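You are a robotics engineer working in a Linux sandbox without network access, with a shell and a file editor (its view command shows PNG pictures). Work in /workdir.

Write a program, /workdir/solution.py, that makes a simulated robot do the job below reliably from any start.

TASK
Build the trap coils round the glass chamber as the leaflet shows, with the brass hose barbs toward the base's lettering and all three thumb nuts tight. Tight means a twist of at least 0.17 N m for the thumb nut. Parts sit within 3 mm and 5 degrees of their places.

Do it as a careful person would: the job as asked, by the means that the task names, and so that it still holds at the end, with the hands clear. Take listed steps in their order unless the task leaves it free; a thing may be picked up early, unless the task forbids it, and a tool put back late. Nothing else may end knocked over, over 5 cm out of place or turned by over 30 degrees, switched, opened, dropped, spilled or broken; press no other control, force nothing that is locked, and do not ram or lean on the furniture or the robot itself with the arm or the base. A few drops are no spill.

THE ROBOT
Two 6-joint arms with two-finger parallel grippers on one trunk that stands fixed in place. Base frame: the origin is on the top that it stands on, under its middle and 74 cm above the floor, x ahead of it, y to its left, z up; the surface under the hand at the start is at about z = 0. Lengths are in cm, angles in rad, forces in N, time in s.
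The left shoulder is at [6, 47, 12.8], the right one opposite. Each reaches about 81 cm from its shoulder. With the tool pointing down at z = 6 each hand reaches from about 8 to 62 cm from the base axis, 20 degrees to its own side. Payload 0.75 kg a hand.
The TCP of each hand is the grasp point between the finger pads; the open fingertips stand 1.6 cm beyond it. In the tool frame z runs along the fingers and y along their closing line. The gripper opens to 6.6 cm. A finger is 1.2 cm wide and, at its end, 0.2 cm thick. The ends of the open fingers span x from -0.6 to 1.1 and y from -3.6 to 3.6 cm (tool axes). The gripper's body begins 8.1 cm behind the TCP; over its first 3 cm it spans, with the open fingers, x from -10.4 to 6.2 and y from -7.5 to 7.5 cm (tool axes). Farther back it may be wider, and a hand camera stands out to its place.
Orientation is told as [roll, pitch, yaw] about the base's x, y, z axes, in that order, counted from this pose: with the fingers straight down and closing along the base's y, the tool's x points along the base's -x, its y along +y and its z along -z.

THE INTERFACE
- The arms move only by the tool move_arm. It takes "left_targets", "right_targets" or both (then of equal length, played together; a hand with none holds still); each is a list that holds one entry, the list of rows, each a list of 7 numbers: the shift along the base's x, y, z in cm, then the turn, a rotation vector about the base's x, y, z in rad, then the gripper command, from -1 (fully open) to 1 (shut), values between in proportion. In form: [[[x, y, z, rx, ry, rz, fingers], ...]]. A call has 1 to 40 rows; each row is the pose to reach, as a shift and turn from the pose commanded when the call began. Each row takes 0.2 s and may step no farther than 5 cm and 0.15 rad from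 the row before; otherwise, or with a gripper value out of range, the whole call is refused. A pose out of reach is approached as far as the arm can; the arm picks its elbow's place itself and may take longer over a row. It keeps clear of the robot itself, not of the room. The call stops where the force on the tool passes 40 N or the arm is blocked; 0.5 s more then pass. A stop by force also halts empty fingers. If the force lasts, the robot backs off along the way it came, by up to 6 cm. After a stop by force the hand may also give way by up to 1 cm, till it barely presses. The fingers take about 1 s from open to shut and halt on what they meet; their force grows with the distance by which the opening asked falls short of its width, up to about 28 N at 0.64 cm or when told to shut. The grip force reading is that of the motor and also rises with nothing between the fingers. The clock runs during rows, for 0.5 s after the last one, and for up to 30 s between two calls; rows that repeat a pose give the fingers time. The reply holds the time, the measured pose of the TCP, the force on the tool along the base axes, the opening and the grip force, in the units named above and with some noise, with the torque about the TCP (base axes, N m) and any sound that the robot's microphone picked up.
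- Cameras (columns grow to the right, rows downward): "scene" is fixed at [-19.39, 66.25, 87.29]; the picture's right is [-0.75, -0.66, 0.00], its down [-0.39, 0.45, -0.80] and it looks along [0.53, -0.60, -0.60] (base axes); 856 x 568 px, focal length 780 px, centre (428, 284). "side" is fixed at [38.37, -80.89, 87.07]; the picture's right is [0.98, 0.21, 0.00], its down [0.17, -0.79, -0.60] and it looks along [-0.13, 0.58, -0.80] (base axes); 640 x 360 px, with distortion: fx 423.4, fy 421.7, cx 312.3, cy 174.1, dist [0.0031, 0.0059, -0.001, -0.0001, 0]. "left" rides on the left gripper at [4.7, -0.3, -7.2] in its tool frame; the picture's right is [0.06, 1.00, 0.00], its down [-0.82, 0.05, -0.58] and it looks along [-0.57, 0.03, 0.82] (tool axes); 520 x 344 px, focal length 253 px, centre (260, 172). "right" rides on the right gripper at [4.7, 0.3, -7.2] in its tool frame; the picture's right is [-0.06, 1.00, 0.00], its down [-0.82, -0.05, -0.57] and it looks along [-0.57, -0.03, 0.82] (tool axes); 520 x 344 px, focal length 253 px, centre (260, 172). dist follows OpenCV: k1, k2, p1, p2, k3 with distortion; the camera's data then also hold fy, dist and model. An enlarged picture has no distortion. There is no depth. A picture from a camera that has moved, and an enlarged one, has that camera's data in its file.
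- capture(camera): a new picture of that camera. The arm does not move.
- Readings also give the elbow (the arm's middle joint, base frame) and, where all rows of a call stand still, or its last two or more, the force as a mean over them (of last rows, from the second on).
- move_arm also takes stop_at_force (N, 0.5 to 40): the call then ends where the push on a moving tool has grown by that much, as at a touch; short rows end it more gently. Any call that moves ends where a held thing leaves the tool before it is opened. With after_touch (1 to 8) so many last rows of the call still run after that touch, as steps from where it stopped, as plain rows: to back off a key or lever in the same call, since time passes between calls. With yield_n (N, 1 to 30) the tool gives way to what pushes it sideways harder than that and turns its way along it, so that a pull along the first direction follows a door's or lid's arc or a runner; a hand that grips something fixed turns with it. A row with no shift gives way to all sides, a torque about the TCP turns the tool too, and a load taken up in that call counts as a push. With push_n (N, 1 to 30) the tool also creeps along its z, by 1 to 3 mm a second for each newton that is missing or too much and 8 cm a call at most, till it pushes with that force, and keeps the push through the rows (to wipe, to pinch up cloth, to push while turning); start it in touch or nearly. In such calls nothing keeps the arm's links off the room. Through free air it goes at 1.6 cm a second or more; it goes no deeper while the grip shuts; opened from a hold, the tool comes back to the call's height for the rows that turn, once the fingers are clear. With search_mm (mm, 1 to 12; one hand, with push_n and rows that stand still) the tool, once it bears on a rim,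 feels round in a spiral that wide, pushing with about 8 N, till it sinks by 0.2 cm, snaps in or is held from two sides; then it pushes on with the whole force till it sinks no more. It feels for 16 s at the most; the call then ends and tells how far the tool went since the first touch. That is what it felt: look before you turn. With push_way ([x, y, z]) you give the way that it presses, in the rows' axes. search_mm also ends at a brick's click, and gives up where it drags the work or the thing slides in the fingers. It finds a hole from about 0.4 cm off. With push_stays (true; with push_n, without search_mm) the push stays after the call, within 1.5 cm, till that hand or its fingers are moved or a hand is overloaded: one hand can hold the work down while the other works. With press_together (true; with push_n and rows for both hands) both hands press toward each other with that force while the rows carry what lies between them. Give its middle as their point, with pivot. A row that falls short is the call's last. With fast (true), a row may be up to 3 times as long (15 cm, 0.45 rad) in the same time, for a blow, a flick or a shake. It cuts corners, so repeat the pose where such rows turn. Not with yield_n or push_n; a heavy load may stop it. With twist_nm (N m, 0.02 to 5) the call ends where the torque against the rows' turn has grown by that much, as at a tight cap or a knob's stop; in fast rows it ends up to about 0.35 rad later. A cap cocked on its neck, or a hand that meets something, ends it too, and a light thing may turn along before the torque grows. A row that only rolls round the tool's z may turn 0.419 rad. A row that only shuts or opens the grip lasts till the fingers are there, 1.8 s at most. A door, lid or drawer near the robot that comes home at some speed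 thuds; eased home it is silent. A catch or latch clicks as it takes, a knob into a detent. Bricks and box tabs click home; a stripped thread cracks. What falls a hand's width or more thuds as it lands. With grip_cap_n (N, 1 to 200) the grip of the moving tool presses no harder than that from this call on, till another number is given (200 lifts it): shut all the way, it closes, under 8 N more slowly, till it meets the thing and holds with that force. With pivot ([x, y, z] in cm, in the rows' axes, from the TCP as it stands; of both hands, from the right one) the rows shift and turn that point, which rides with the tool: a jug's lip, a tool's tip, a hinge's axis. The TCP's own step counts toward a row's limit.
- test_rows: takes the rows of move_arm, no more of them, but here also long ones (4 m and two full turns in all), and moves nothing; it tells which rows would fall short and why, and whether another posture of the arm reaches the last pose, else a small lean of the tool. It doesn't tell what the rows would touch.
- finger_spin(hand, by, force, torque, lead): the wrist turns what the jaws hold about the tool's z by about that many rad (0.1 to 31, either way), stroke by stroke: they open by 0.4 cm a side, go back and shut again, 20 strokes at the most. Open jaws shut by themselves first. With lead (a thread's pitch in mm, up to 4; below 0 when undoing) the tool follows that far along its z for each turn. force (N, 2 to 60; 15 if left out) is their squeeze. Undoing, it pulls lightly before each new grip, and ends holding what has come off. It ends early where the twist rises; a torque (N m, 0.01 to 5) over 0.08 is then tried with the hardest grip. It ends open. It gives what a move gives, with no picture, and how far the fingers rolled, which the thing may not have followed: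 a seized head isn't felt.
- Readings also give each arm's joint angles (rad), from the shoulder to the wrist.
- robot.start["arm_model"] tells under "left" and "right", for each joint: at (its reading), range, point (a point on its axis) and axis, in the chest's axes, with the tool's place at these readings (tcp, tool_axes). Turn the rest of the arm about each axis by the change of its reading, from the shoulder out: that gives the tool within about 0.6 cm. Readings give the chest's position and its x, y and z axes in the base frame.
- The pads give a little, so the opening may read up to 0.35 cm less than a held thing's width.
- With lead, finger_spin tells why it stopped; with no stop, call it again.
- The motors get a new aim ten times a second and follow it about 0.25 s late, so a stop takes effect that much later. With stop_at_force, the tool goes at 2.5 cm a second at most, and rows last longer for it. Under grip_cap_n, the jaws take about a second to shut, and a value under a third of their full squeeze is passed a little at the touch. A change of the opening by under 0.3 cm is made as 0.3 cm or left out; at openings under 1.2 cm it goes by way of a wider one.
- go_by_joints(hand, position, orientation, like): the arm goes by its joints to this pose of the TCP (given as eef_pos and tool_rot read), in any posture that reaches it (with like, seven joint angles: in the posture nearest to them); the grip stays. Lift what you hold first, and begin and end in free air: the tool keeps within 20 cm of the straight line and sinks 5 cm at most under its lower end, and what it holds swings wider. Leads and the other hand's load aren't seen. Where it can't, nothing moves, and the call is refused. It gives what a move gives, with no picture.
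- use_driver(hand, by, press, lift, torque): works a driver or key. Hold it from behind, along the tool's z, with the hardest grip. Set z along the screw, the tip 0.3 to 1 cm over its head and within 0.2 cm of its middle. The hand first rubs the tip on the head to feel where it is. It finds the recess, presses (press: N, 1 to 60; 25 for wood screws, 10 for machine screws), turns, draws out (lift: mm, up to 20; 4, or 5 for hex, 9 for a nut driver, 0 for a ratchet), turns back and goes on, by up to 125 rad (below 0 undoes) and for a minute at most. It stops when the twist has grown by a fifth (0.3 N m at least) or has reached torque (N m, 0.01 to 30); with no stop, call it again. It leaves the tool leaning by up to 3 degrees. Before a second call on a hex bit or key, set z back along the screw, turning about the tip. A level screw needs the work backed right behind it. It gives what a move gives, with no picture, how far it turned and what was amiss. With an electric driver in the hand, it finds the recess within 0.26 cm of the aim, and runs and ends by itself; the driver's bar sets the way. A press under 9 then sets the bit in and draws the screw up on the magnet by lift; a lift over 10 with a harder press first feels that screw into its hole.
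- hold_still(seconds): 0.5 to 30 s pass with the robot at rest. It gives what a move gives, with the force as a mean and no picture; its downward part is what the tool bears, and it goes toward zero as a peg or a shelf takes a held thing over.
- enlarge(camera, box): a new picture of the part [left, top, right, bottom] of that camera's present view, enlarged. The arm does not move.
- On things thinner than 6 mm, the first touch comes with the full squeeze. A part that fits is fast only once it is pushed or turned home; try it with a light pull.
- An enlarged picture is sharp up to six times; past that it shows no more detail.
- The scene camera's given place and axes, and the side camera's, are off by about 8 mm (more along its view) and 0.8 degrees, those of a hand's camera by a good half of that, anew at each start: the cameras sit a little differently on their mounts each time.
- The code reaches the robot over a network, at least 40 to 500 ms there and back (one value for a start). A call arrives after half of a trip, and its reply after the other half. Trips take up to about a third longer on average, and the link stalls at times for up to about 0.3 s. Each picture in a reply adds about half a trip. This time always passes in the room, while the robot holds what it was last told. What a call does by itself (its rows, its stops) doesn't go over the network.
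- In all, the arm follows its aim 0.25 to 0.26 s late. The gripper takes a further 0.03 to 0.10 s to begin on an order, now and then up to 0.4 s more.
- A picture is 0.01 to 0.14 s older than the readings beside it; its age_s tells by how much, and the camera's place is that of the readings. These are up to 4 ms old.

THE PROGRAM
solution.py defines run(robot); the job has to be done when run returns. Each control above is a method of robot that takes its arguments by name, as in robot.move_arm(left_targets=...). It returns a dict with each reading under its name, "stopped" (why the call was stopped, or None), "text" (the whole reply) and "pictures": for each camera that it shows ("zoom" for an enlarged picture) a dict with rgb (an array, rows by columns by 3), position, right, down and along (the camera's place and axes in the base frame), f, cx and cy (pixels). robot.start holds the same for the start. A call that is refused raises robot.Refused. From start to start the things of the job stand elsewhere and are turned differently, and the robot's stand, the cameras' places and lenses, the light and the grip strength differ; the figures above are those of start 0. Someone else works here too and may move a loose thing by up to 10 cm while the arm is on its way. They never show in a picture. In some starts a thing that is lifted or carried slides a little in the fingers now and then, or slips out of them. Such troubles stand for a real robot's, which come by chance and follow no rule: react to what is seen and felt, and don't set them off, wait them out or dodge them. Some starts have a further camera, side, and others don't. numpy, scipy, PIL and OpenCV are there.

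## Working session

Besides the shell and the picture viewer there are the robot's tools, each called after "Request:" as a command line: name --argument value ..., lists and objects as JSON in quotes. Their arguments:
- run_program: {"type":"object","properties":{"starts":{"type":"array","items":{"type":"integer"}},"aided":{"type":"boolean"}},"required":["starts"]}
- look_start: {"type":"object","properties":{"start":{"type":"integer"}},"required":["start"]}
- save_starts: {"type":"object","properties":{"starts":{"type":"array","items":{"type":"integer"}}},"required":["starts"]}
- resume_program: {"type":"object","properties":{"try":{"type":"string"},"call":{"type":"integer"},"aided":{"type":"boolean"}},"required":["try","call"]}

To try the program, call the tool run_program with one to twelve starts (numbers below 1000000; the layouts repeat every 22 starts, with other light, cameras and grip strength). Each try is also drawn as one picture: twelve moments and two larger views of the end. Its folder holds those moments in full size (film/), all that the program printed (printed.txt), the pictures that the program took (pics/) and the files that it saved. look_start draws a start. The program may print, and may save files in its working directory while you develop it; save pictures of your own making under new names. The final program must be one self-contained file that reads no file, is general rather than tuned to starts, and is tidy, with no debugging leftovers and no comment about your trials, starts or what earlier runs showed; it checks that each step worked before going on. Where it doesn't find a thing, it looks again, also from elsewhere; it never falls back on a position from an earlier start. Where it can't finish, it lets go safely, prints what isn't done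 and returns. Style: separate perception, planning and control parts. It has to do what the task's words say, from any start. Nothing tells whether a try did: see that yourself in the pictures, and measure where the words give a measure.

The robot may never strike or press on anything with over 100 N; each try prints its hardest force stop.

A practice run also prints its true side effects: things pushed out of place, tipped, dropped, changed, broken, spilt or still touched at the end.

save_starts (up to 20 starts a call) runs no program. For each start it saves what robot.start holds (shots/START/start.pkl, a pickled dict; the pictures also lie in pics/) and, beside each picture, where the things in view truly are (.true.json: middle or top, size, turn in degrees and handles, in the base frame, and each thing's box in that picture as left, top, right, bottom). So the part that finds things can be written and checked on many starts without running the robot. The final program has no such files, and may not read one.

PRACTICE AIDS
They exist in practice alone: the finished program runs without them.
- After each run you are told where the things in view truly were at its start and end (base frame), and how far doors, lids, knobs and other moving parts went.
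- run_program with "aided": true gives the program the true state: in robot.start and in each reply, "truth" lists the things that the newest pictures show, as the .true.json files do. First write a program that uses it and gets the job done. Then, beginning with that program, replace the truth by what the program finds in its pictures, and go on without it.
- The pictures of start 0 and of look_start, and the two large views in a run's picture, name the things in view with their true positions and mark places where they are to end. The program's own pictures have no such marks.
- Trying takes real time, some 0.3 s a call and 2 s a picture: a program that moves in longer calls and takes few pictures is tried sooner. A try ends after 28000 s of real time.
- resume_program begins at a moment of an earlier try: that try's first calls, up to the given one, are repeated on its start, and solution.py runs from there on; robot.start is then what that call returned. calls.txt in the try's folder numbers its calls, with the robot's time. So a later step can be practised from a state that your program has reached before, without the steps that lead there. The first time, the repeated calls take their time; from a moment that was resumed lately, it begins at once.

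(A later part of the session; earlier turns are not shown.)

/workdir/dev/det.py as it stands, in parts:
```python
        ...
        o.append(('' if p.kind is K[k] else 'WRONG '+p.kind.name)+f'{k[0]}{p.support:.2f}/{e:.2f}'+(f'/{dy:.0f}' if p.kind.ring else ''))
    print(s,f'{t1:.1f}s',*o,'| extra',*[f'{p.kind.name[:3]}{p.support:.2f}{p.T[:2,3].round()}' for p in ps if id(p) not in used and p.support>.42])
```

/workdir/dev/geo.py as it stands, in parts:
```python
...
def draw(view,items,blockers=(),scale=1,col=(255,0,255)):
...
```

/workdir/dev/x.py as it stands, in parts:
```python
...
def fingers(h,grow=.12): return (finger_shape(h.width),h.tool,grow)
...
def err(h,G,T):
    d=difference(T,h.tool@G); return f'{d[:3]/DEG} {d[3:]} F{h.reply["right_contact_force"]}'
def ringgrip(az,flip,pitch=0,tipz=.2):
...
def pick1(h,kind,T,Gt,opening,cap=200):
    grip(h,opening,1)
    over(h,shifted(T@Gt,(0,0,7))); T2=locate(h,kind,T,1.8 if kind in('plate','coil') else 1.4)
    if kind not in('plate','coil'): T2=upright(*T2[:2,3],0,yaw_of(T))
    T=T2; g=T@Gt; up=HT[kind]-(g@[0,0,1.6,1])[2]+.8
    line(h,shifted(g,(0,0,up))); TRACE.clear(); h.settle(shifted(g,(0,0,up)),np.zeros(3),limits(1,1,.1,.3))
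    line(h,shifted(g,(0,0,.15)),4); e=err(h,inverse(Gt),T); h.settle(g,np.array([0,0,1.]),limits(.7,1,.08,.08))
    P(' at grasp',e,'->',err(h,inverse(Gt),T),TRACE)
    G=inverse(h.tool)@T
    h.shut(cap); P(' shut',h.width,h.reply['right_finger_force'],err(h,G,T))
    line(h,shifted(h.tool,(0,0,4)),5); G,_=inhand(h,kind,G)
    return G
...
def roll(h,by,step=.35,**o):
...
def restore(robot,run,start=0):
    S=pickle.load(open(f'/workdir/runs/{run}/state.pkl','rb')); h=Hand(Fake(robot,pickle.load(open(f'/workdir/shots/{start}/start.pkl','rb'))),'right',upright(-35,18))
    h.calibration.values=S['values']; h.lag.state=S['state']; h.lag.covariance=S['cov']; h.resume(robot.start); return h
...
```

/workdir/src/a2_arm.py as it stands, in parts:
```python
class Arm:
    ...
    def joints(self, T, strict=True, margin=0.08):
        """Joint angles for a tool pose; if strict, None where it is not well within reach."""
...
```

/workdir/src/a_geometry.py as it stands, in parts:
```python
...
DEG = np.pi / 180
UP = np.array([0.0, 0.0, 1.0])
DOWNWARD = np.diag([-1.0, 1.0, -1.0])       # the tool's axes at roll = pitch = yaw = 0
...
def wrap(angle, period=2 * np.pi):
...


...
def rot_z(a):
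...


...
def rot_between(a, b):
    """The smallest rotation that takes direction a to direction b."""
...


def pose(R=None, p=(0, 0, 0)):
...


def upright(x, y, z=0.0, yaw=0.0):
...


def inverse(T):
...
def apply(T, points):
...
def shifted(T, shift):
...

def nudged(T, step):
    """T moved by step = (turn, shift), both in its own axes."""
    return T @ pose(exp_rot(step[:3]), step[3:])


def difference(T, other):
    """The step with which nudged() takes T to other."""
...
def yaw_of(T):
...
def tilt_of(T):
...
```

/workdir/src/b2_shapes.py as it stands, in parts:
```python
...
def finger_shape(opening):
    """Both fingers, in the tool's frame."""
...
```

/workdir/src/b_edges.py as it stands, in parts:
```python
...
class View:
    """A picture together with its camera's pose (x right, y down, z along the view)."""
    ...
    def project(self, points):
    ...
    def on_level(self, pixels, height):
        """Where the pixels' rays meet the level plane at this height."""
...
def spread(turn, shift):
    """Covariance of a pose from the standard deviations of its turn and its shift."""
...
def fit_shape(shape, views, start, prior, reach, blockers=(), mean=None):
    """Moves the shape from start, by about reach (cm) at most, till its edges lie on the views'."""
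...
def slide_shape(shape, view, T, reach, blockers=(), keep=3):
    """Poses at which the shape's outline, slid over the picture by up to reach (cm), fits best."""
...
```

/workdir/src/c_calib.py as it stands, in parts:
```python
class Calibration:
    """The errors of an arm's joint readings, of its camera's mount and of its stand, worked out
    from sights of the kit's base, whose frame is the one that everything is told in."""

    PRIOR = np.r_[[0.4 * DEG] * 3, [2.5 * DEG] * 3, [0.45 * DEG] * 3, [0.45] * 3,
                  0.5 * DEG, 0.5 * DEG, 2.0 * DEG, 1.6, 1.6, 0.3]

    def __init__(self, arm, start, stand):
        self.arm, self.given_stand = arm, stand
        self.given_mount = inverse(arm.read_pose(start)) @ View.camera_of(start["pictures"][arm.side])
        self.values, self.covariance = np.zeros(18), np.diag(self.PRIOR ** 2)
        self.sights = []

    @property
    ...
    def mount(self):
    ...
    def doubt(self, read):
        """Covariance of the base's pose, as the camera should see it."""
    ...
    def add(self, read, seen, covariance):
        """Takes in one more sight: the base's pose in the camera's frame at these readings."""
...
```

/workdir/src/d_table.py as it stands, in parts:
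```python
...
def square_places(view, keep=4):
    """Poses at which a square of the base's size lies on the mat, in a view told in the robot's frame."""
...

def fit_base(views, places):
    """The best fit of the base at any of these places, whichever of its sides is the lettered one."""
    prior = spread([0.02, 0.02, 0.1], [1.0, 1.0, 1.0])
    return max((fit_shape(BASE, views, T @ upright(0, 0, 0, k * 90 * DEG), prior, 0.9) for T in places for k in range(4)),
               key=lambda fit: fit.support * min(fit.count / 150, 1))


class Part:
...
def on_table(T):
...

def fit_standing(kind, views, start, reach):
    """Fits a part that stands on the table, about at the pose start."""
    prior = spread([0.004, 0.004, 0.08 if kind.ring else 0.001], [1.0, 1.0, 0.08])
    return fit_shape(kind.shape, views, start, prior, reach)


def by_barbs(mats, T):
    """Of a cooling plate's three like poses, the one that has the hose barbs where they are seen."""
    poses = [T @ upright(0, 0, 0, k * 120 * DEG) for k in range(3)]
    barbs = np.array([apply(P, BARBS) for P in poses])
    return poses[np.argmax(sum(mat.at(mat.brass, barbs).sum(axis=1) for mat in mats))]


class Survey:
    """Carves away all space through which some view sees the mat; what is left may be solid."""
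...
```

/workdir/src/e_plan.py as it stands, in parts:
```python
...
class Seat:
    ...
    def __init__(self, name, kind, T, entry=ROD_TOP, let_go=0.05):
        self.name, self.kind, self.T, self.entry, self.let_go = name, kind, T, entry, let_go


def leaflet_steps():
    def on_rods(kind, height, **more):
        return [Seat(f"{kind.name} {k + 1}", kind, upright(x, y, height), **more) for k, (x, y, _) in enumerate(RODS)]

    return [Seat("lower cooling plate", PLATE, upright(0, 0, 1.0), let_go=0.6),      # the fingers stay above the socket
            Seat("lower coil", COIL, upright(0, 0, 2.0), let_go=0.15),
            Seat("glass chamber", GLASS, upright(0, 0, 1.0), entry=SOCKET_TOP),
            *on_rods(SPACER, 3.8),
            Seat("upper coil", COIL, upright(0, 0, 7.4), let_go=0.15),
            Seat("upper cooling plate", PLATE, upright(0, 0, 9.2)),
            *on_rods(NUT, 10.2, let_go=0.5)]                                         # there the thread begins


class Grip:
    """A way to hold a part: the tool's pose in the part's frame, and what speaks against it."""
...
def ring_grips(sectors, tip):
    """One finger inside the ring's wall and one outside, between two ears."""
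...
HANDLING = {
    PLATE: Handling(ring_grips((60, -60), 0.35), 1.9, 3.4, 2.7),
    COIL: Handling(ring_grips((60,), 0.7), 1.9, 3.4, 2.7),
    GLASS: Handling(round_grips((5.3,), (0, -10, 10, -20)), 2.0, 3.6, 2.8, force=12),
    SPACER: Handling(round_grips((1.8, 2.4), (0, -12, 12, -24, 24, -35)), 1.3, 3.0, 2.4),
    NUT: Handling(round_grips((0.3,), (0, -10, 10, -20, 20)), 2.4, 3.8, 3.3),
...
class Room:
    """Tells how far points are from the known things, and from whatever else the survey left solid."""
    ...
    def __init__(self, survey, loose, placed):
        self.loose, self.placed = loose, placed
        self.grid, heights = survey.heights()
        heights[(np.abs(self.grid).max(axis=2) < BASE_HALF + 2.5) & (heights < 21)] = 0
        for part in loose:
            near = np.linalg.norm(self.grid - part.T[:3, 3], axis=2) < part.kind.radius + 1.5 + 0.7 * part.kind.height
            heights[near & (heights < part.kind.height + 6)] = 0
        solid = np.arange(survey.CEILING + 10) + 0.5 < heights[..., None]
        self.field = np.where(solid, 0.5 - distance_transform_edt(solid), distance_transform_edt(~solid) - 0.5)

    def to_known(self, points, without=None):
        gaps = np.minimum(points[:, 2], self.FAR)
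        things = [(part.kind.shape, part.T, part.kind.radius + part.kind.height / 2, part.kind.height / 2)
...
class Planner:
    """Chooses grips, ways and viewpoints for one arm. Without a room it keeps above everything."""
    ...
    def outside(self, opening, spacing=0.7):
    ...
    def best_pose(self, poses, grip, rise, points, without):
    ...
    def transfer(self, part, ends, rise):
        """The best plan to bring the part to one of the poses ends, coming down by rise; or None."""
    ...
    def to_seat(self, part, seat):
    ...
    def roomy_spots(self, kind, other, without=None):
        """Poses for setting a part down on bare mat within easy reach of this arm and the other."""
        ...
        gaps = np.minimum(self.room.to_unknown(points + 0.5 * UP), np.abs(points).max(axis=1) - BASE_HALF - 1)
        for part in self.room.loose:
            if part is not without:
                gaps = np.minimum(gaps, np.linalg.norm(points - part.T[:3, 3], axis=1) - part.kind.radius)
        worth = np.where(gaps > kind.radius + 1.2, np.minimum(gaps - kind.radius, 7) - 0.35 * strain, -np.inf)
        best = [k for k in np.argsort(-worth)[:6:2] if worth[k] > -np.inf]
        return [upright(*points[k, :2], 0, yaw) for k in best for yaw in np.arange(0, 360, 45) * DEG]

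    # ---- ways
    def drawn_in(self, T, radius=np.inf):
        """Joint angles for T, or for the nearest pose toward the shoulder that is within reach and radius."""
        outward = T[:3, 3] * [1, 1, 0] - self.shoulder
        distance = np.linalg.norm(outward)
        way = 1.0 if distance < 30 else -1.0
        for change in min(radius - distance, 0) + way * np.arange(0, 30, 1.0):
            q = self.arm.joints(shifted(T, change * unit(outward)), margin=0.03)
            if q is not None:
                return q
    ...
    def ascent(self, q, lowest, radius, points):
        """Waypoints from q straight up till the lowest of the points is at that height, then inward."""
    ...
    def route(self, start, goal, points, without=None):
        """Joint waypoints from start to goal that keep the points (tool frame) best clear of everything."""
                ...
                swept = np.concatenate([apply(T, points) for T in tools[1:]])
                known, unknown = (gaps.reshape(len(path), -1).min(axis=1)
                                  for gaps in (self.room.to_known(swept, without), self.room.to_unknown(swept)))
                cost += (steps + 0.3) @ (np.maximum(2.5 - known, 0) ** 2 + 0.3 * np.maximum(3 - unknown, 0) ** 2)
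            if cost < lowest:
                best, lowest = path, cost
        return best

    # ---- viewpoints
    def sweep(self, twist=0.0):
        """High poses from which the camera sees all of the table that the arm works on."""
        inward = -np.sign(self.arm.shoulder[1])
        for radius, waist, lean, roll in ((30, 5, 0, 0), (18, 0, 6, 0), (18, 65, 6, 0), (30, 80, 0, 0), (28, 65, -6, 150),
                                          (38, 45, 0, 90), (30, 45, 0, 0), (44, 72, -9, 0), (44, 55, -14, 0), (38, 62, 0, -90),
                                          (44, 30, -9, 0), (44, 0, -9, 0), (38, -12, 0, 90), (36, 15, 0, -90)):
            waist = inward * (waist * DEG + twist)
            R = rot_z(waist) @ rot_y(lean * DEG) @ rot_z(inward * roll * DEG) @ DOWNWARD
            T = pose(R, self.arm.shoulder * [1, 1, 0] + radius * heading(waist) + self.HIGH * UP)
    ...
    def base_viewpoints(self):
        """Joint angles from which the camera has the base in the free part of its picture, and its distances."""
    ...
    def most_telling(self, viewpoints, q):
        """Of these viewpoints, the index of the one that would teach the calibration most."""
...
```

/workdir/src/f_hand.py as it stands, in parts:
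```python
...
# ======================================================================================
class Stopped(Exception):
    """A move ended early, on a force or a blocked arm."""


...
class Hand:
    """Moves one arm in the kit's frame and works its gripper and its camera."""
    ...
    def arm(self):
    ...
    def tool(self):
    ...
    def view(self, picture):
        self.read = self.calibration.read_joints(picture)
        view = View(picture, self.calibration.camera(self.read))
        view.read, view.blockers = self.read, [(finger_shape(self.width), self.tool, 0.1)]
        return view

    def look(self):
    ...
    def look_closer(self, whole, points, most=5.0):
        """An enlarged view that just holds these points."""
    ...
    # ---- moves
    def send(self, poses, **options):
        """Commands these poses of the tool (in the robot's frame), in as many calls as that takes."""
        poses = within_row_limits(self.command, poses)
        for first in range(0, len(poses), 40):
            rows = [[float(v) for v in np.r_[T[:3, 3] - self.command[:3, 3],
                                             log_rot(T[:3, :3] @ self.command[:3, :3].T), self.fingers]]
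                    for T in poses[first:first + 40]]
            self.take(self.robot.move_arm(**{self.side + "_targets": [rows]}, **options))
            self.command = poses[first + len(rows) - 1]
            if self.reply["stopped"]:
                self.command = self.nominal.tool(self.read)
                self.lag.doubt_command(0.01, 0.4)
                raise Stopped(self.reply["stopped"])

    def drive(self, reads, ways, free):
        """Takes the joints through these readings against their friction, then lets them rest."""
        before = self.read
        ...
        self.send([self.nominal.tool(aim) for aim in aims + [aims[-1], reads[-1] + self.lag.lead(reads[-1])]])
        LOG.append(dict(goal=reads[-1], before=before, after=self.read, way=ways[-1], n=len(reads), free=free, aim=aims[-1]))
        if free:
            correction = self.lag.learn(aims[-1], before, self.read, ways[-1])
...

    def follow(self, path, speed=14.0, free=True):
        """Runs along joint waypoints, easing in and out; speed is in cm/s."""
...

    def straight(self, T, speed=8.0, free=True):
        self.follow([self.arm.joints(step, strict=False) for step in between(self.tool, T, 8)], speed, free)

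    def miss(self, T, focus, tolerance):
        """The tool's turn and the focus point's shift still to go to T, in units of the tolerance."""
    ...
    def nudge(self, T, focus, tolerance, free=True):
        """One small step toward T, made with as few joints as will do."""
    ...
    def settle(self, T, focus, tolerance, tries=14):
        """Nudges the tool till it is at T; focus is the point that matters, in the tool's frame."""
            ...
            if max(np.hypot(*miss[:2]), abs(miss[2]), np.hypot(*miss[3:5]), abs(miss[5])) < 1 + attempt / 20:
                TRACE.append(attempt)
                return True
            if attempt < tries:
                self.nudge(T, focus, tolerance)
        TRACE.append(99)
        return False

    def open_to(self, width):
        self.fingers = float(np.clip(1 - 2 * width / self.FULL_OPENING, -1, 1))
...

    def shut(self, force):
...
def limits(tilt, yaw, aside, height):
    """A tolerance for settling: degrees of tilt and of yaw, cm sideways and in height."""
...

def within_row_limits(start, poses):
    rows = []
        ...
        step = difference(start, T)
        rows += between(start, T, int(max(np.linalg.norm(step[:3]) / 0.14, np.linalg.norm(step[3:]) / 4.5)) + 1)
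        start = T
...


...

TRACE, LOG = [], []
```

```bash
cd /workdir; python3 - <<'E'
s=open('/workdir/src/e_plan.py').read()
s=s.replace("let_go=0.6),      # the","let_go=0.75),     # the").replace("ring_grips((60, -60), 0.35)","ring_grips((60, -60), 0.4)")
a=s.index("        heights[(np.abs(self.grid)"); b=s.index("        solid = np.arange")
s=s[:a]+'''        heights[(np.abs(self.grid).max(axis=2) < BASE_HALF + 2.5) & (heights < 21)] = 0
        explained = np.abs(self.grid).max(axis=2) < BASE_HALF + 5
        for part in loose:
            apart = np.linalg.norm(self.grid - part.T[:3, 3], axis=2) - part.kind.radius
            heights[(apart < 1.5 + 0.7 * part.kind.height) & (heights < part.kind.height + 6)] = 0
            explained |= apart < 3.5 + part.kind.height
        patches = cv2.connectedComponents((heights > 0).astype(np.uint8))[1]
        heights[~np.isin(patches, patches[~explained])] = 0         # what the known things hid from view
'''+s[b:]
open('/workdir/src/e_plan.py','w').write(s)

s=open('/workdir/src/d_table.py').read()
s=s.replace('''def by_barbs(''','''def find_near(kind, view, T, reach):
    """The best fit of a part that stands on the table within reach (cm) of the pose T."""
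    starts = [T] + [upright(*view.on_level(view.project(apply(slid, kind.height * UP)), kind.height)[:2], 0, yaw_of(T))
                    for _, slid in slide_shape(kind.shape, view, T, reach)]
    return max((fit_standing(kind, [view], start, 0.5) for start in starts), key=lambda fit: fit.support)


def fit_held(kind, views, T, reach):
    """Fits a part in the fingers, where it may have slid or turned from the pose T."""
    prior = spread([0.06, 0.06, 0.06 if kind.ring else 0.001], 0.3)
    best = fit_shape(kind.shape, views, T, prior, reach)
    if best.support < 0.75:
        starts = [T @ upright(0, 0, 0, turn * DEG) for turn in (-4, 4, -8, 8) if kind.ring]
        starts += [slid for _, slid in slide_shape(kind.shape, views[0], T, 0.9)]
        best = max([best] + [fit_shape(kind.shape, views, start, prior, reach) for start in starts], key=lambda fit: fit.support)
    return best


def fit_stacked(kind, views, T, lifts):
    """Fits a part that is on the rods or in the socket, about so far above the pose T."""
    prior = spread([0.03, 0.03, 0.01 if kind.ring else 0.001], [0.08, 0.08, 0.5])
    return max((fit_shape(kind.shape, views, shifted(T, lift * UP), prior, 0.3) for lift in lifts), key=lambda fit: fit.support)


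def sight_base(views, doubt):
    """Fits the base near the origin, given the covariance of where the camera should see it."""
    origin = np.eye(4)
    reach = min(3 * np.sqrt(np.diag(doubt))[3:].max() + 0.2, 7.0)
    starts = [origin] + [slid for _, slid in slide_shape(BASE, views[0], origin, reach) if reach > 0.5]
    return max((fit_shape(BASE, views, start, 4 * doubt, min(reach, 1.0), mean=origin) for start in starts),
               key=lambda fit: fit.support)


def by_barbs(''',1)
s=s.replace('''def fit_base(views, places):
    """The best fit of the base at any of these places, whichever of its sides is the lettered one."""
    prior = spread([0.02, 0.02, 0.1], [1.0, 1.0, 1.0])
    return max((fit_shape(BASE, views, T @ upright(0, 0, 0, k * 90 * DEG), prior, 0.9) for T in places for k in range(4)),
               key=lambda fit: fit.support * min(fit.count / 150, 1))
''','''def find_base(view):
    """The base's pose in the robot's frame, or None. Its rods tell which side is the lettered one."""
    prior = spread([0.02, 0.02, 0.1], 1.0)
    fits = [fit_shape(BASE, [view], T @ upright(0, 0, 0, k * 90 * DEG), prior, 0.9) for T in square_places(view) for k in range(4)]
    best = max(fits, key=lambda fit: fit.support * (fit.count > 240))
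    if best.support < 0.65 or best.count <= 240:
        return None
    return upright(*view.on_level(view.project(best.T[:3, 3]), 0)[:2], 0, yaw_of(best.T))
''')
open('/workdir/src/d_table.py','w').write(s)

s=open('/workdir/src/c_calib.py').read()
s=s.replace("0.5 * DEG, 0.5 * DEG, 2.0 * DEG, 1.6, 1.6, 0.3]","0.5 * DEG, 0.5 * DEG, 2.0 * DEG, 2.0, 2.0, 0.3]")
open('/workdir/src/c_calib.py','w').write(s)

s=open('/workdir/src/f_hand.py').read()
s=s.replace('''class Stopped(Exception):
    """A move ended early, on a force or a blocked arm."""
''','''class Trouble(Exception):
    """Something did not go as it should; the step may be tried again."""


class Stopped(Trouble):
    """A move ended early: on a force, on a twist, or because the held part was lost."""
''')
s=s.replace("    def send(self, poses, **options):","    def send(self, poses, row_turn=0.14, **options):").replace("within_row_limits(self.command, poses)","within_row_limits(self.command, poses, row_turn)")
s=s.replace("def within_row_limits(start, poses):","def within_row_limits(start, poses, row_turn):").replace("np.linalg.norm(step[:3]) / 0.14,","np.linalg.norm(step[:3]) / row_turn,")
s=s.replace('''        LOG.append(dict(goal=reads[-1], before=before, after=self.read, way=ways[-1], n=len(reads), free=free, aim=aims[-1]))
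''','').replace("                TRACE.append(attempt)\n","").replace("        TRACE.append(99)\n","").replace("\n\nTRACE, LOG = [], []\n","\n\n")
s=s.replace('''    def open_to(self, width):''','''    def roll(self, angle, **options):
        """Turns the wrist alone; positive is clockwise as seen from behind the tool."""
        count = int(abs(angle) / 0.34) + 1
        turns = [self.command @ upright(0, 0, 0, angle * (k + 1) / count) for k in range(count)]
        self.send(turns + turns[-1:] * 2, row_turn=0.35, **options)

    @property
    def twist(self):
        """The torque against a clockwise roll, the wrist's own friction included."""
        return -float(np.array(self.reply[self.side + "_moment"]) @ self.nominal.tool(self.read)[:3, 2])

    def open_to(self, width):''')
open('/workdir/src/f_hand.py','w').write(s)
E
cat > src/g_worker.py <<'E'
class Worker:
    """One arm's skills: to look round, to take a part, to set it down, to stack it, to turn a nut."""

    def __init__(self, robot, side, stand):
        self.hand = Hand(robot, side, stand)
        self.room, self.views = None, []
        self.part, self.held = None, None           # the part in the fingers and its pose in the tool's frame

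    @property
    def planner(self):
        return Planner(self.hand.calibration, self.room)

    # ---- getting about
    def travel(self, q):
        planner = self.planner
        points = planner.outside(self.hand.width, 2.0)
        if self.part:
            points = np.vstack([points, apply(self.held, self.part.kind.shape.points[::4])])
        self.hand.follow(planner.route(self.hand.q, q, points, self.part), 12.0 if self.part else 18.0)

    def travel_to(self, T):
        q = self.hand.arm.joints(T, margin=0.0)
        if q is None:
            raise Trouble("the place is out of reach")
        self.travel(q)

    def rise(self, height, speed=5.0, free=True):
        self.hand.follow(self.planner.ascent(self.hand.q, self.hand.tool[2, 3] + height, np.inf, np.zeros((1, 3)))[1:], speed, free)

    def park(self):
        self.travel(self.planner.resting())

    # ---- looking
    def look_round(self, twist=0.0):
        self.hand.open_to(Hand.FULL_OPENING)
        self.views = []
        for q in list(self.planner.sweep(twist)):
            self.travel(q)
            self.views.append(self.hand.look())

    def calibrate(self, count):
        """Looks at the base from so many sides to learn where the hand and its camera truly are."""
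        hand, viewpoints = self.hand, self.planner.base_viewpoints()
        for _ in range(count + 4):
            if count == 0 or not viewpoints:
                break
            self.travel(viewpoints.pop(self.planner.most_telling(viewpoints, hand.q))[0])
            whole = hand.look()
            close = hand.look_closer(whole, 1.15 * BASE.points)
            fit = sight_base([whole, close], hand.calibration.doubt(whole.read))
            self.views.append(whole)
            if fit.support > 0.6 and fit.count > 300:
                hand.calibration.add(whole.read, inverse(whole.camera) @ fit.T, 4 * fit.covariance)
                count -= 1
        if count > 1:
            raise Trouble(f"the {hand.side} hand's camera does not make out the base")

    def placed_views(self):
        for view in self.views:
            self.hand.place_view(view)
        return self.views

    def closer(self, whole, kind, T):
        """A view and an enlargement of it round a part."""
        middle = kind.height / 2 * UP
        close = self.hand.look_closer(whole, apply(T, middle + 1.25 * (kind.shape.points - middle)), 2.2 if kind is NUT else 3.0)
        close.blockers = whole.blockers
        return [whole, close]

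    def stack_in_the_way(self, view):
        view.blockers += [(BASE, np.eye(4), -0.03)] + [(part.kind.shape, part.T, -0.03) for part in self.room.placed
                                                       if part.kind is not GLASS]
        return view

    def locate(self, kind, T, reach):
        """The pose of a part that should stand on the table near T."""
        whole = self.stack_in_the_way(self.hand.look())
        near = on_table(find_near(kind, whole, T, reach).T)
        fit = fit_standing(kind, self.closer(whole, kind, near), near, 0.25)
        if fit.support < LEAST_SUPPORT:
            raise Trouble(f"the {kind.name} is no longer where it was")
        return on_table(fit.T) if kind.ring else upright(*fit.T[:2, 3], 0, yaw_of(T))

    def look_at_held(self, reach=0.3):
        """Measures how the part sits in the fingers; returns the view."""
        kind, whole = self.part.kind, self.stack_in_the_way(self.hand.look())
        T = self.hand.tool @ self.held
        fit = fit_held(kind, self.closer(whole, kind, T), T, reach)
        if fit.support < LEAST_SUPPORT or not self.holding():
            raise Trouble(f"the {kind.name} does not sit in the fingers as it should")
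        self.held = inverse(self.hand.tool) @ fit.T
        return whole

    def look_at_stacked(self, kind, T, lifts=(0, 0.4, 0.9)):
        whole = self.stack_in_the_way(self.hand.look())
        return fit_stacked(kind, self.closer(whole, kind, T), T, lifts)

    def base_as_seen(self, view):
        """The base's pose as a view past the held part shows it: the calibration's last small error."""
        view.blockers = [entry for entry in view.blockers if entry[0] is not BASE] + [(self.part.kind.shape, self.hand.tool @ self.held, 0.1)]
        fit = sight_base([view], self.hand.calibration.doubt(view.read) / 4)
        return fit.T if fit.support > 0.6 and fit.count > 60 else np.eye(4)

    # ---- taking and letting go
    def holding(self):
        return bool(self.part) and -0.3 < self.hand.width - HANDLING[self.part.kind].width < 0.25

    def take(self, plan):
        hand, part, kind, grip = self.hand, plan.part, plan.part.kind, plan.grip.T
        hand.open_to(HANDLING[kind].opening)
        self.travel_to(shifted(plan.start @ grip, Planner.LOOK_FROM * UP))
        T = self.locate(kind, plan.start, 1.5)
        above = kind.height + 0.8 - apply(grip, (0, 0, 1.6))[2]
        hand.straight(shifted(T @ grip, above * UP))
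        hand.settle(shifted(T @ grip, above * UP), FINGERTIPS, limits(1, 1.5, 0.12, 0.3))
        part.T = T = self.locate(kind, T, 0.6)
        self.close_on(part, T, grip)
        self.rise(4.0)
        self.look_at_held(0.5)
        self.room.loose.remove(part)

    def close_on(self, part, T, grip):
        hand = self.hand
        hand.straight(shifted(T @ grip, 0.15 * UP), 4.0)
        hand.settle(T @ grip, FINGERTIPS, limits(0.8, 1.2, 0.08, 0.08), tries=8)
        self.part, self.held = part, inverse(hand.tool) @ T
        hand.shut(HANDLING[part.kind].force)
        if not self.holding():
            raise Trouble(f"the fingers closed to {hand.width:.1f} cm, which is not the {part.kind.name}'s width")

    def let_go(self):
        """Opens the fingers a little and draws them off the part."""
        kind, tips = self.part.kind, apply(self.hand.tool, (0, 0, 1.6))
        top = (self.hand.tool @ self.held)[2, 3] + kind.height
        self.hand.open_to(HANDLING[kind].release)
        self.part = None
        self.rise(max(top - tips[2], 0) + 3.0, 4.0)

    def level(self, T):
        """The pose T for the held part; a round part keeps the turn that it has in the fingers."""
        if self.part.kind.ring:
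            return T
        R = (self.hand.tool @ self.held)[:3, :3]
        return pose(rot_between(R[:, 2], T[:3, 2]) @ R, T[:3, 3])

    def set_down(self, end):
        """Stands the held part on the mat."""
        hand, part = self.hand, self.part
        self.travel_to(shifted(end, 2.0 * UP) @ inverse(self.held))
        self.look_at_held()
        end = self.level(end)
        hand.settle(shifted(end, 0.5 * UP) @ inverse(self.held), self.held[:3, 3], limits(1, 3, 0.3, 0.15))
        hand.nudge(shifted(end, -0.1 * UP) @ inverse(self.held), self.held[:3, 3], limits(2, 3, 0.15, 0.1), free=False)
        part.T = on_table(hand.tool @ self.held)
        self.let_go()
        self.room.loose.append(part)
        part.T = self.locate(part.kind, part.T, 1.0)

    # ---- stacking
    def enter(self, seat, end):
        """Starts the held part onto its rods or into the socket; returns end as it is now seen."""
        hand = self.hand
        clear = max([seat.entry] + [part.T[2, 3] + part.kind.height for part in self.room.placed]) + 1.4
        self.travel_to(at_height(end, clear) @ inverse(self.held))
        for aside in ((0, 0), (0, 0), (0.08, 0), (-0.04, 0.07), (-0.04, -0.07)):
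            seen = self.level(self.base_as_seen(self.look_at_held()) @ end)
            hover = shifted(at_height(seen, seat.entry + 0.35), (*aside, 0))
            hand.settle(hover @ inverse(self.held), self.held[:3, 3], limits(0.6, 0.4 if seat.kind.ring else 3, 0.05, 0.15))
            for depth in (0.8, 0.8):
                hand.nudge(at_height(hover, seat.entry - depth) @ inverse(self.held), self.held[:3, 3], limits(3, 1, 0.06, 0.1), free=False)
                if (hand.tool @ self.held)[2, 3] < seat.entry - 0.45:
                    break
            self.look_at_held()
            entered = hand.tool @ self.held
            if entered[2, 3] < seat.entry - 0.4 and tilt_of(entered) < 4 * DEG:
                return seen
            self.rise(seat.entry + 0.9 - entered[2, 3], 3.0, free=False)
        raise Trouble(f"the {seat.kind.name} does not go in")

    def lower(self, end):
        """Slides the held part down to end, in short steps so that a jam is felt early."""
        hand, jams = self.hand, 0
        while jams < 3:
            height = (hand.tool @ self.held)[2, 3]
            if height < end[2, 3] + 0.2:
                return
            goal = at_height(end, max(height - 2.5, end[2, 3]))
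            hand.straight(goal @ inverse(self.held), 4.0, free=False)
            jams += (hand.tool @ self.held)[2, 3] > goal[2, 3] + 0.2

    def stack(self, seat, end):
        self.lower(self.enter(seat, end))
        self.let_go()
        fit = self.look_at_stacked(seat.kind, shifted(end, -seat.let_go * UP))
        if not seat.is_filled_by(fit):
            raise Trouble(f"the {seat.kind.name} has not come to rest in its place")

    # ---- turning nuts
    def reach_round_nut(self, seat, height, roll, middle):
        """Puts the open fingers round a nut on its rod, with the wrist at this roll; returns the nut's height."""
        hand = self.hand
        goal = self.planner.over_nut(at_height(seat.T, height), roll, middle)
        if np.linalg.norm(hand.tool[:3, 3] - goal[:3, 3]) > 1.0:
            hand.open_to(HANDLING[NUT].release)
            self.travel_to(shifted(goal, 2.5 * UP))
            hand.settle(shifted(goal, 1.8 * UP), FINGERTIPS, limits(1, 5, 0.12, 0.3))
        else:
            hand.roll(roll - hand.q[5])
        fit = self.look_at_stacked(NUT, at_height(seat.T, height), (0, -0.3, 0.3))
        if fit.support < 0.4:
            raise Trouble("there is no thumb nut on the rod")
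        hand.settle(self.planner.over_nut(fit.T, roll, middle), FINGERTIPS, limits(0.8, 5, 0.06, 0.08), tries=8)
        return fit.T[2, 3]

    def run_down(self, seat):
        """Spins a nut down its thread, with a light grip, till it meets the plate."""
        hand, heights = self.hand, [seat.T[2, 3] + seat.let_go]
        for _ in range(14):
            heights.append(self.reach_round_nut(seat, heights[-1], -STROKE, 0.0))
            hand.shut(10)
            try:
                hand.roll(2 * STROKE, twist_nm=0.1)
                met = len(heights) > 3 and heights[-1] > heights[-3] - 0.04
            except Stopped:
                met = True
            hand.open_to(HANDLING[NUT].release)
            if met and heights[-1] < seat.T[2, 3] + 0.17:
                return
        raise Trouble("the thumb nut does not run down its thread")

    def tighten(self, seat):
        """Turns a seated nut with the hardest grip till the twist rises no more; returns the twist reached."""
        hand, best = self.hand, 0.0
        for _ in range(5):
            self.reach_round_nut(seat, seat.T[2, 3], -0.9, 0.0)
            friction = np.mean([self.turn_a_little() for _ in range(5)][1:])
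            self.reach_round_nut(seat, seat.T[2, 3], hand.q[5], 0.2)
            hand.shut(200)
            width, twists = hand.width, [0.0]
            while len(twists) < 9 and twists[-1] < 0.29 and hand.width > width - 0.06:
                twists.append(self.turn_a_little() - friction)
                if len(twists) > 3 and max(twists) > 0.13 and max(twists[-2:]) < max(twists[:-2]) + 0.01:
                    break
            hand.open_to(HANDLING[NUT].release)
            best = max(best, np.mean(np.sort(twists)[-2:]))
            if best > TIGHT + 0.04:
                break
        return best

    def turn_a_little(self):
        self.hand.roll(0.09)
        return self.hand.twist


E
cat > src/h_task.py <<'E'
# ======================================================================================
# THE TASK
# ======================================================================================
def locate_robot(robot):
    """The pose of the robot's frame in the frame of the kit's base."""
    for picture in pictures_of_the_table(robot):
        base = find_base(View(picture))
        if base is not None:
            return inverse(base)
    raise Trouble("the kit's base is nowhere to be seen")


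def pictures_of_the_table(robot):
    """The fixed cameras' pictures and then, only if they are asked for, the hands' from all round."""
    for camera in ("scene", "side"):
        if camera in robot.start["pictures"]:
            yield robot.start["pictures"][camera]
    for side in ("right", "left"):
        worker = Worker(robot, side, np.eye(4))
        first = worker.hand.q
        for q in list(worker.planner.sweep()):
            worker.travel(q)
            picture = robot.capture(camera=side)["pictures"][side]
            worker.travel(first)
            yield picture


class Build:
    """Works through the leaflet. The arm nearer to the base builds; the other hands it far parts."""

    TRIES = 7
    AWKWARD = 3.0                           # a plan that costs more is worth a change of grip or of hands

    def __init__(self, robot, steps):
        stand = locate_robot(robot)
        workers = [Worker(robot, side, stand) for side in ("right", "left")]
        self.main, self.helper = sorted(workers, key=lambda worker: np.linalg.norm(worker.planner.shoulder))
        self.steps, self.placed, self.loose, self.room = steps, [], [], None

    # ---- knowing the table
    def get_to_know(self, worker):
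        """Looks round from above, then calibrates the arm from as near the base as is safe."""
        worker.look_round()
        worker.calibrate(2)
        self.map_table(find_parts=worker is self.main)
        worker.calibrate(7)
        self.map_table(find_parts=worker is self.main)

    def map_table(self, find_parts):
        if find_parts:
            self.loose = Survey(self.main.placed_views()).parts()
        survey = Survey(self.main.placed_views() + self.helper.placed_views())
        self.room = self.main.room = self.helper.room = Room(survey, self.loose, self.placed)

    def candidates(self, kind):
        """The loose parts of a kind, as many of them as are still wanted."""
        wanted = sum(seat.kind is kind for seat in self.steps) - sum(part.kind is kind for part in self.placed)
        return [part for part in self.loose if part.kind is kind][:wanted]

    # ---- one step of the leaflet
    def plan_for(self, seat):
        plans = (self.main.planner.to_seat(part, seat) for part in self.candidates(seat.kind))
        return min(filter(None, plans), key=lambda plan: plan.cost, default=None)

    def relay(self, kind, to_beat):
        """Sets a part down where it is easier to take, if that can be done for less than to_beat."""
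        parts, workers = self.candidates(kind), [self.main]
        if any(self.helper.planner.distance_to(part) < self.main.planner.distance_to(part) for part in parts):
            workers.append(self.helper)
            if not self.helper.hand.calibration.sights:
                self.main.park()
                self.get_to_know(self.helper)
                self.helper.park()
        options = [(worker.planner.transfer(part, worker.planner.roomy_spots(kind, self.main.planner, part), 3.0), worker)
                   for worker in workers for part in parts]
        plan, worker = min((option for option in options if option[0]), key=lambda option: option[0].cost, default=(None, None))
        if plan is None or plan.cost > to_beat:
            return
        if worker is self.helper:
            self.main.park()
        worker.take(plan)
        worker.set_down(plan.end)
        if worker is self.helper:
            self.helper.park()

    def fill(self, seat):
        if not self.candidates(seat.kind):
            raise Trouble(f"no {seat.kind.name} is to be seen on the table")
        plan = self.plan_for(seat)
        if plan is None or plan.cost > self.AWKWARD:
            self.relay(seat.kind, plan.cost - 1.0 if plan else np.inf)
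            plan = self.plan_for(seat)
        if plan is None:
            raise Trouble(f"there is no free way to take a {seat.kind.name}")
        self.main.take(plan)
        self.main.stack(seat, plan.end)

    def recover(self, seat, attempt):
        """Frees the hands and looks at everything afresh; tells whether the seat is filled after all."""
        for worker in (self.helper, self.main):
            worker.back_off(self.main.planner)
        if self.main.finds_filled(seat):
            return True
        self.main.look_round(twist=(0, 8, -8)[attempt % 3] * DEG)
        self.map_table(find_parts=True)
        return False

    def do_step(self, seat):
        troubled = False
        for attempt in range(self.TRIES):
            try:
                if not (troubled and self.recover(seat, attempt - 1)):
                    self.fill(seat)
                return
            except Trouble as trouble:
                print(f"{seat.name}: {trouble}")
                troubled = True
        raise Trouble(f"the {seat.name} could not be placed")

    def insist(self, action, seat):
        """Does something to a nut on its rod, beginning again from above after a trouble."""
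        for _ in range(3):
            try:
                return action(seat)
            except Trouble as trouble:
                print(f"{seat.name}: {trouble}")
                self.main.back_off(self.main.planner)
        raise Trouble(f"{seat.name} could not be turned home")

    def carry_out(self, still_to_do):
        self.get_to_know(self.main)
        for seat in self.steps:
            self.do_step(seat)
            if seat.kind is NUT:
                self.insist(self.main.run_down, seat)
                self.insist(self.main.tighten, seat)
                self.main.rise(4.0)
            self.placed.append(Part(seat.kind, seat.T))
            still_to_do.remove(f"place the {seat.name}")
        for seat in self.steps:
            if seat.kind is NUT:
                nut = self.placed.pop(-3)
                twist = self.insist(self.main.tighten, seat)
                self.main.rise(4.0)
                self.placed.append(nut)
                print(f"{seat.name}: twist {twist:.2f} N m")
                if twist >= TIGHT:
                    still_to_do.remove(f"tighten {seat.name}")

    def clear_hands(self):
        for worker in (self.helper, self.main):
            for _ in range(3):
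                try:
                    worker.back_off(self.main.planner)
                    break
                except Trouble as trouble:
                    print(f"clearing the {worker.hand.side} hand: {trouble}")


def run(robot):
    steps = leaflet_steps()
    still_to_do = ([f"place the {seat.name}" for seat in steps]
                   + [f"tighten {seat.name}" for seat in steps if seat.kind is NUT])
    build = None
    try:
        build = Build(robot, steps)
        build.carry_out(still_to_do)
    except (Trouble, robot.Refused) as trouble:
        print(f"Stopping: {trouble}")
    if build:
        build.clear_hands()
    print("Not done: " + "; ".join(still_to_do) if still_to_do else "The stack is built and its three nuts are tight.")
E
python3 - <<'E'
s=open('/workdir/src/g_worker.py').read()
s=s.replace('''    # ---- stacking
''','''    def back_off(self, other):
        """Gets clear after a trouble: sets down what is still held, and goes to rest."""
        hand = self.hand
        if self.holding():
            if np.abs((hand.tool @ self.held)[:2, 3]).max() < BASE_HALF:
                self.rise(max(ROD_TOP + 1.5 - (hand.tool @ self.held)[2, 3], 1.0), 3.0, free=False)
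            if self.part in self.room.loose:
                self.room.loose.remove(self.part)
            end = self.planner.put_away(self.part, self.held, other)
            if end is not None:
                self.set_down(end)
        if hand.fingers > 0.9 and hand.width > 0.2:
            hand.open_to(hand.width + 0.9)
        self.part = None
        if hand.tool[2, 3] < Planner.HIGH - 4:
            self.rise(3.0, 4.0, free=False)
        if np.abs(hand.q - self.planner.resting()).max() > 0.1 and self.views:
            self.park()

    # ---- stacking
''')
s=s.replace('''    # ---- turning nuts
''','''    def finds_filled(self, seat):
        self.hand.open_to(Hand.FULL_OPENING)
        self.travel_to(self.planner.over_seat(seat))
        return seat.is_filled_by(self.look_at_stacked(seat.kind, seat.T))

    # ---- turning nuts
''')
s=s.replace('''class Worker:''','''FINGERTIPS = np.array([0.0, 0.0, 1.0])      # in the tool's frame
STROKE = 2.85                               # the wrist rolls so far to either side
TIGHT = 0.17                                # N m


class Worker:''')
open('/workdir/src/g_worker.py','w').write(s)

s=open('/workdir/src/a_geometry.py').read()
s=s.replace('''def nudged(''','''def at_height(T, height):
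    return shifted(T, (height - T[2, 3]) * UP)


def nudged(''')
open('/workdir/src/a_geometry.py','w').write(s)

s=open('/workdir/src/f_hand.py').read()
s=s.replace('''        view = View(picture, self.calibration.camera(self.read))
        view.read, view.blockers = self.read, [(finger_shape(self.width), self.tool, 0.1)]
        return view
''','''        view = View(picture)
        view.read, view.fingers = self.read, finger_shape(self.width)
        return self.place_view(view)

    def place_view(self, view):
        """Sets a view's camera, and the fingers before it, where the calibration now has them."""
        view.camera = self.calibration.camera(view.read)
        view.blockers = [(view.fingers, self.arm.tool(view.read + self.calibration.offsets), 0.1)]
        return view
''')
open('/workdir/src/f_hand.py','w').write(s)

s=open('/workdir/src/e_plan.py').read()
s=s.replace('''        self.name, self.kind, self.T, self.entry, self.let_go = name, kind, T, entry, let_go
''','''        self.name, self.kind, self.T, self.entry, self.let_go = name, kind, T, entry, let_go

    def is_filled_by(self, fit):
        """Whether a fitted part sits here; a nut does so from where its thread begins."""
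        shift = fit.T[:3, 3] - self.T[:3, 3]
        return (fit.support > LEAST_SUPPORT and np.hypot(*shift[:2]) < 0.25 and tilt_of(fit.T) < 4 * DEG
                and -0.25 < shift[2] < (0.85 if self.kind is NUT else 0.25))
''')
s=s.replace('''    # ---- ways
''','''    def put_away(self, part, held, other):
        """A pose on the mat for a part that is held at this pose in the tool's frame; or None."""
        points = self.outside(HANDLING[part.kind].release)
        return self.best_pose(self.roomy_spots(part.kind, other, part), Grip(inverse(held), 0), 3.0, points, part)[0]

    def over_nut(self, T, roll, middle):
        """The upright tool round a nut at T, with the wrist at this roll and the nut at x = middle."""
        over = pose(DOWNWARD, T[:3, 3] + 1.9 * UP)
        return over @ upright(0, 0, 0, roll - self.arm.joints(over, strict=False)[5]) @ upright(-middle, 0)

    def distance_to(self, part):
        return np.linalg.norm(part.T[:3, 3] - self.shoulder)

    # ---- ways
''')
s=s.replace('''    # ---- viewpoints
''','''    def resting(self):
        return self.arm.joints(self.arm.stand @ pose(DOWNWARD, self.arm.shoulder * [1, 1, 0] + (24, 0, self.HIGH)))

    # ---- viewpoints
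    def over_seat(self, seat):
        """A pose from which the camera looks down on a seat, a little from the arm's side."""
        R = rot_z(np.arctan2(*-self.shoulder[1::-1])) @ DOWNWARD
        height = max(seat.T[2, 3] + seat.kind.height + 16, ROD_TOP + 12)
        camera = at_height(seat.T, height)[:3, 3] + 0.27 * (height - seat.T[2, 3] - seat.kind.height) * R[:, 0]
        return pose(R, camera - R @ self.calibration.mount[:3, 3])

''')
open('/workdir/src/e_plan.py','w').write(s)
E
cat > dev/trace.py <<'E'
# development wrappers: logging and overlays
out=open('out.txt','w'); _t0=time.time(); _H=[None]
def P(*a): print(f"[{_H[0].reply.get('clock',0):.0f}]" if _H[0] else '',*a,file=out,flush=True)
_print=print
def print(*a,**k):
    if not k: P('PRINT',*a)
    _print(*a,**k)
_N=[0]
def _save(kind,views,f,tag):
    _N[0]+=1; v=views[-1]; cv2.imwrite(f'd{_N[0]:03d}_{tag}.jpg',draw(v,[(kind.shape,f.T)])); return f'd{_N[0]}'
def _wrap(o,n,fn):
    g=o if isinstance(o,dict) else None; old=g[n] if g else getattr(o,n)
    def new(*a,**k): return fn(old,*a,**k)
    if g: g[n]=new
    else: setattr(o,n,new)
G_=globals()
def _held(old,kind,views,T,reach):
    f=old(kind,views,T,reach); d=difference(T,f.T); P('  held',f'{f.support:.2f}',int(f.count),d[:3]/DEG,d[3:],'at',f.T[:3,3],f'tilt {tilt_of(f.T)/DEG:.1f} w',_H[0].width,_save(kind,views,f,'held')); return f
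_wrap(G_,'fit_held',_held)
def _st(old,kind,views,T,lifts):
    f=old(kind,views,T,lifts); P('  stacked',f'{f.support:.2f}',int(f.count),f.T[:3,3]-T[:3,3],f'z {f.T[2,3]:.2f} tilt {tilt_of(f.T)/DEG:.1f}',_save(kind,views,f,'stk')); return f
_wrap(G_,'fit_stacked',_st)
_last=[None]
def _fs(old,kind,views,start,reach):
    f=old(kind,views,start,reach); _last[0]=(views,f); return f
_wrap(G_,'fit_standing',_fs)
def _loc(old,self,kind,T,reach):
    try: return old(self,kind,T,reach)
    finally:
        views,f=_last[0]; P('  locate',f'{f.support:.2f}',int(f.count),f.T[:3,3],'moved',f.T[:2,3]-T[:2,3],f'{wrap(yaw_of(f.T)-yaw_of(T))/DEG:.1f}',_save(kind,views,f,'loc'))
_wrap(Worker,'locate',_loc)
def _sb(old,views,doubt):
    f=old(views,doubt); d=difference(np.eye(4),f.T); P('  sight',f'{f.support:.2f}',int(f.count),d[:3]/DEG,d[3:],'tip',apply(f.T,ROD_TOP*UP)-ROD_TOP*UP); return f
_wrap(G_,'sight_base',_sb)
_nn=[0]
def _nudge(old,self,T,focus,tol,free=True):
    _nn[0]+=1; r=old(self,T,focus,tol,free)
    if not free: m=self.miss(T,focus,np.ones(6)); P('  push miss',m[:3]/DEG,m[3:],'F',self.reply[self.side+'_contact_force'])
    return r
_wrap(Hand,'nudge',_nudge)
def _str(old,self,T,speed=8.,free=True):
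    r=old(self,T,speed,free)
    if not free: m=self.miss(T,np.zeros(3),np.ones(6)); P('  slide miss',m[:3]/DEG,m[3:],'F',self.reply[self.side+'_contact_force'])
    return r
_wrap(Hand,'straight',_str)
def _settle(old,self,T,focus,tol,tries=14):
    _nn[0]=0; r=old(self,T,focus,tol,tries); m=self.miss(T,focus,np.ones(6))
    if not r or _nn[0]>5: P('  settle',r,_nn[0],m[:3]/DEG,m[3:])
    return r
_wrap(Hand,'settle',_settle)
def _take(old,self,reply): old(self,reply); _H[0]=self
_wrap(Hand,'take',_take)
def _wt(old,self,plan):
    T=plan.start@plan.grip.T; P('TAKE',self.hand.side,plan.part.kind.name,plan.start[:2,3],f'cost {plan.cost:.2f} lean {np.arcsin(plan.grip.T[2,0])/DEG:.0f}','part in tool',inverse(plan.grip.T)[:3,3],'q',(self.hand.arm.joints(T)/DEG).round(),'end',plan.end[:3,3]); return old(self,plan)
_wrap(Worker,'take',_wt)
def _tr(old,self,q):
    old(self,q); d=difference(self.hand.arm.tool(q),self.hand.tool)
    if np.linalg.norm(d[3:])>.7: P('  travel short',d[:3]/DEG,d[3:],self.hand.reply['text'][:150].replace('\n',' '))
_wrap(Worker,'travel',_tr)
def _mt(old,self,find_parts):
    old(self,find_parts); P('MAP',*[f'{p.kind.name[:3]}{p.support:.2f}{p.T[:2,3].round()}' for p in self.loose])
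    pickle.dump(dict(values=[w.hand.calibration.values for w in(self.main,self.helper)],stand=self.main.hand.calibration.given_stand,field=self.room.field.astype(np.float16),lag=(self.main.hand.lag.state,self.main.hand.lag.covariance)),open('state.pkl','wb'))
_wrap(Build,'map_table',_mt)
_tw=[]
def _tl(old,self): r=old(self); _tw.append(r); return r
_wrap(Worker,'turn_a_little',_tl)
def _op(old,self,w):
    if _tw: P('  twists',np.array(_tw),'w',self.width,'grip',self.reply[self.side+'_finger_force']); _tw.clear()
    return old(self,w)
_wrap(Hand,'open_to',_op)
def _send(old,self,*a,**k):
    try: return old(self,*a,**k)
    except Stopped as e: P('  STOP',str(e)[:90],self.tool[:3,3],self.reply[self.side+'_contact_force']); raise
_wrap(Hand,'send',_send)
for _n in('run_down','tighten','set_down','back_off','look_round','enter'):
    _wrap(Worker,_n,lambda old,self,*a,_n=_n,**k:(P(_n.upper(),self.hand.side),old(self,*a,**k))[1])
E
cat > solution.py <<'E'
exec(open('/workdir/dev/geo.py').read())
exec(open('/workdir/dev/trace.py').read())
E
python3 dev/pl.py 0 16 15
```

```text
0 1.0 1.8s coo1.6/12 coi0.7/12 gla0.1/0 spa1.0/24 spa2.1/24 spa2.8/35 [2.8 [15. 26.]>[-28.   4.]] [0.4 [15. 26.]>[-20.  20.]] coi0.1/0 coo0.1/0 thu0.1/0 thu0.3/0 thu0.5/0
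16 0.9 1.6s coo1.6/12 coi0.7/12 gla0.1/0 spa0.3/12 spa0.9/24 spaNONE [-] [-] coi0.0/0 coo0.2/0 thu0.2/0 thu0.4/10 thu0.6/10
15 1.3 2.0s coo1.5/12 coi0.7/12 gla0.6/10 spa0.1/0 spa0.3/12 spa2.5/35 coi0.1/0 coo0.1/0 thu0.1/0 thu0.2/0 thu3.3/20 [3.5 [ 15. -33.]>[-26.   2.]] [-]
```

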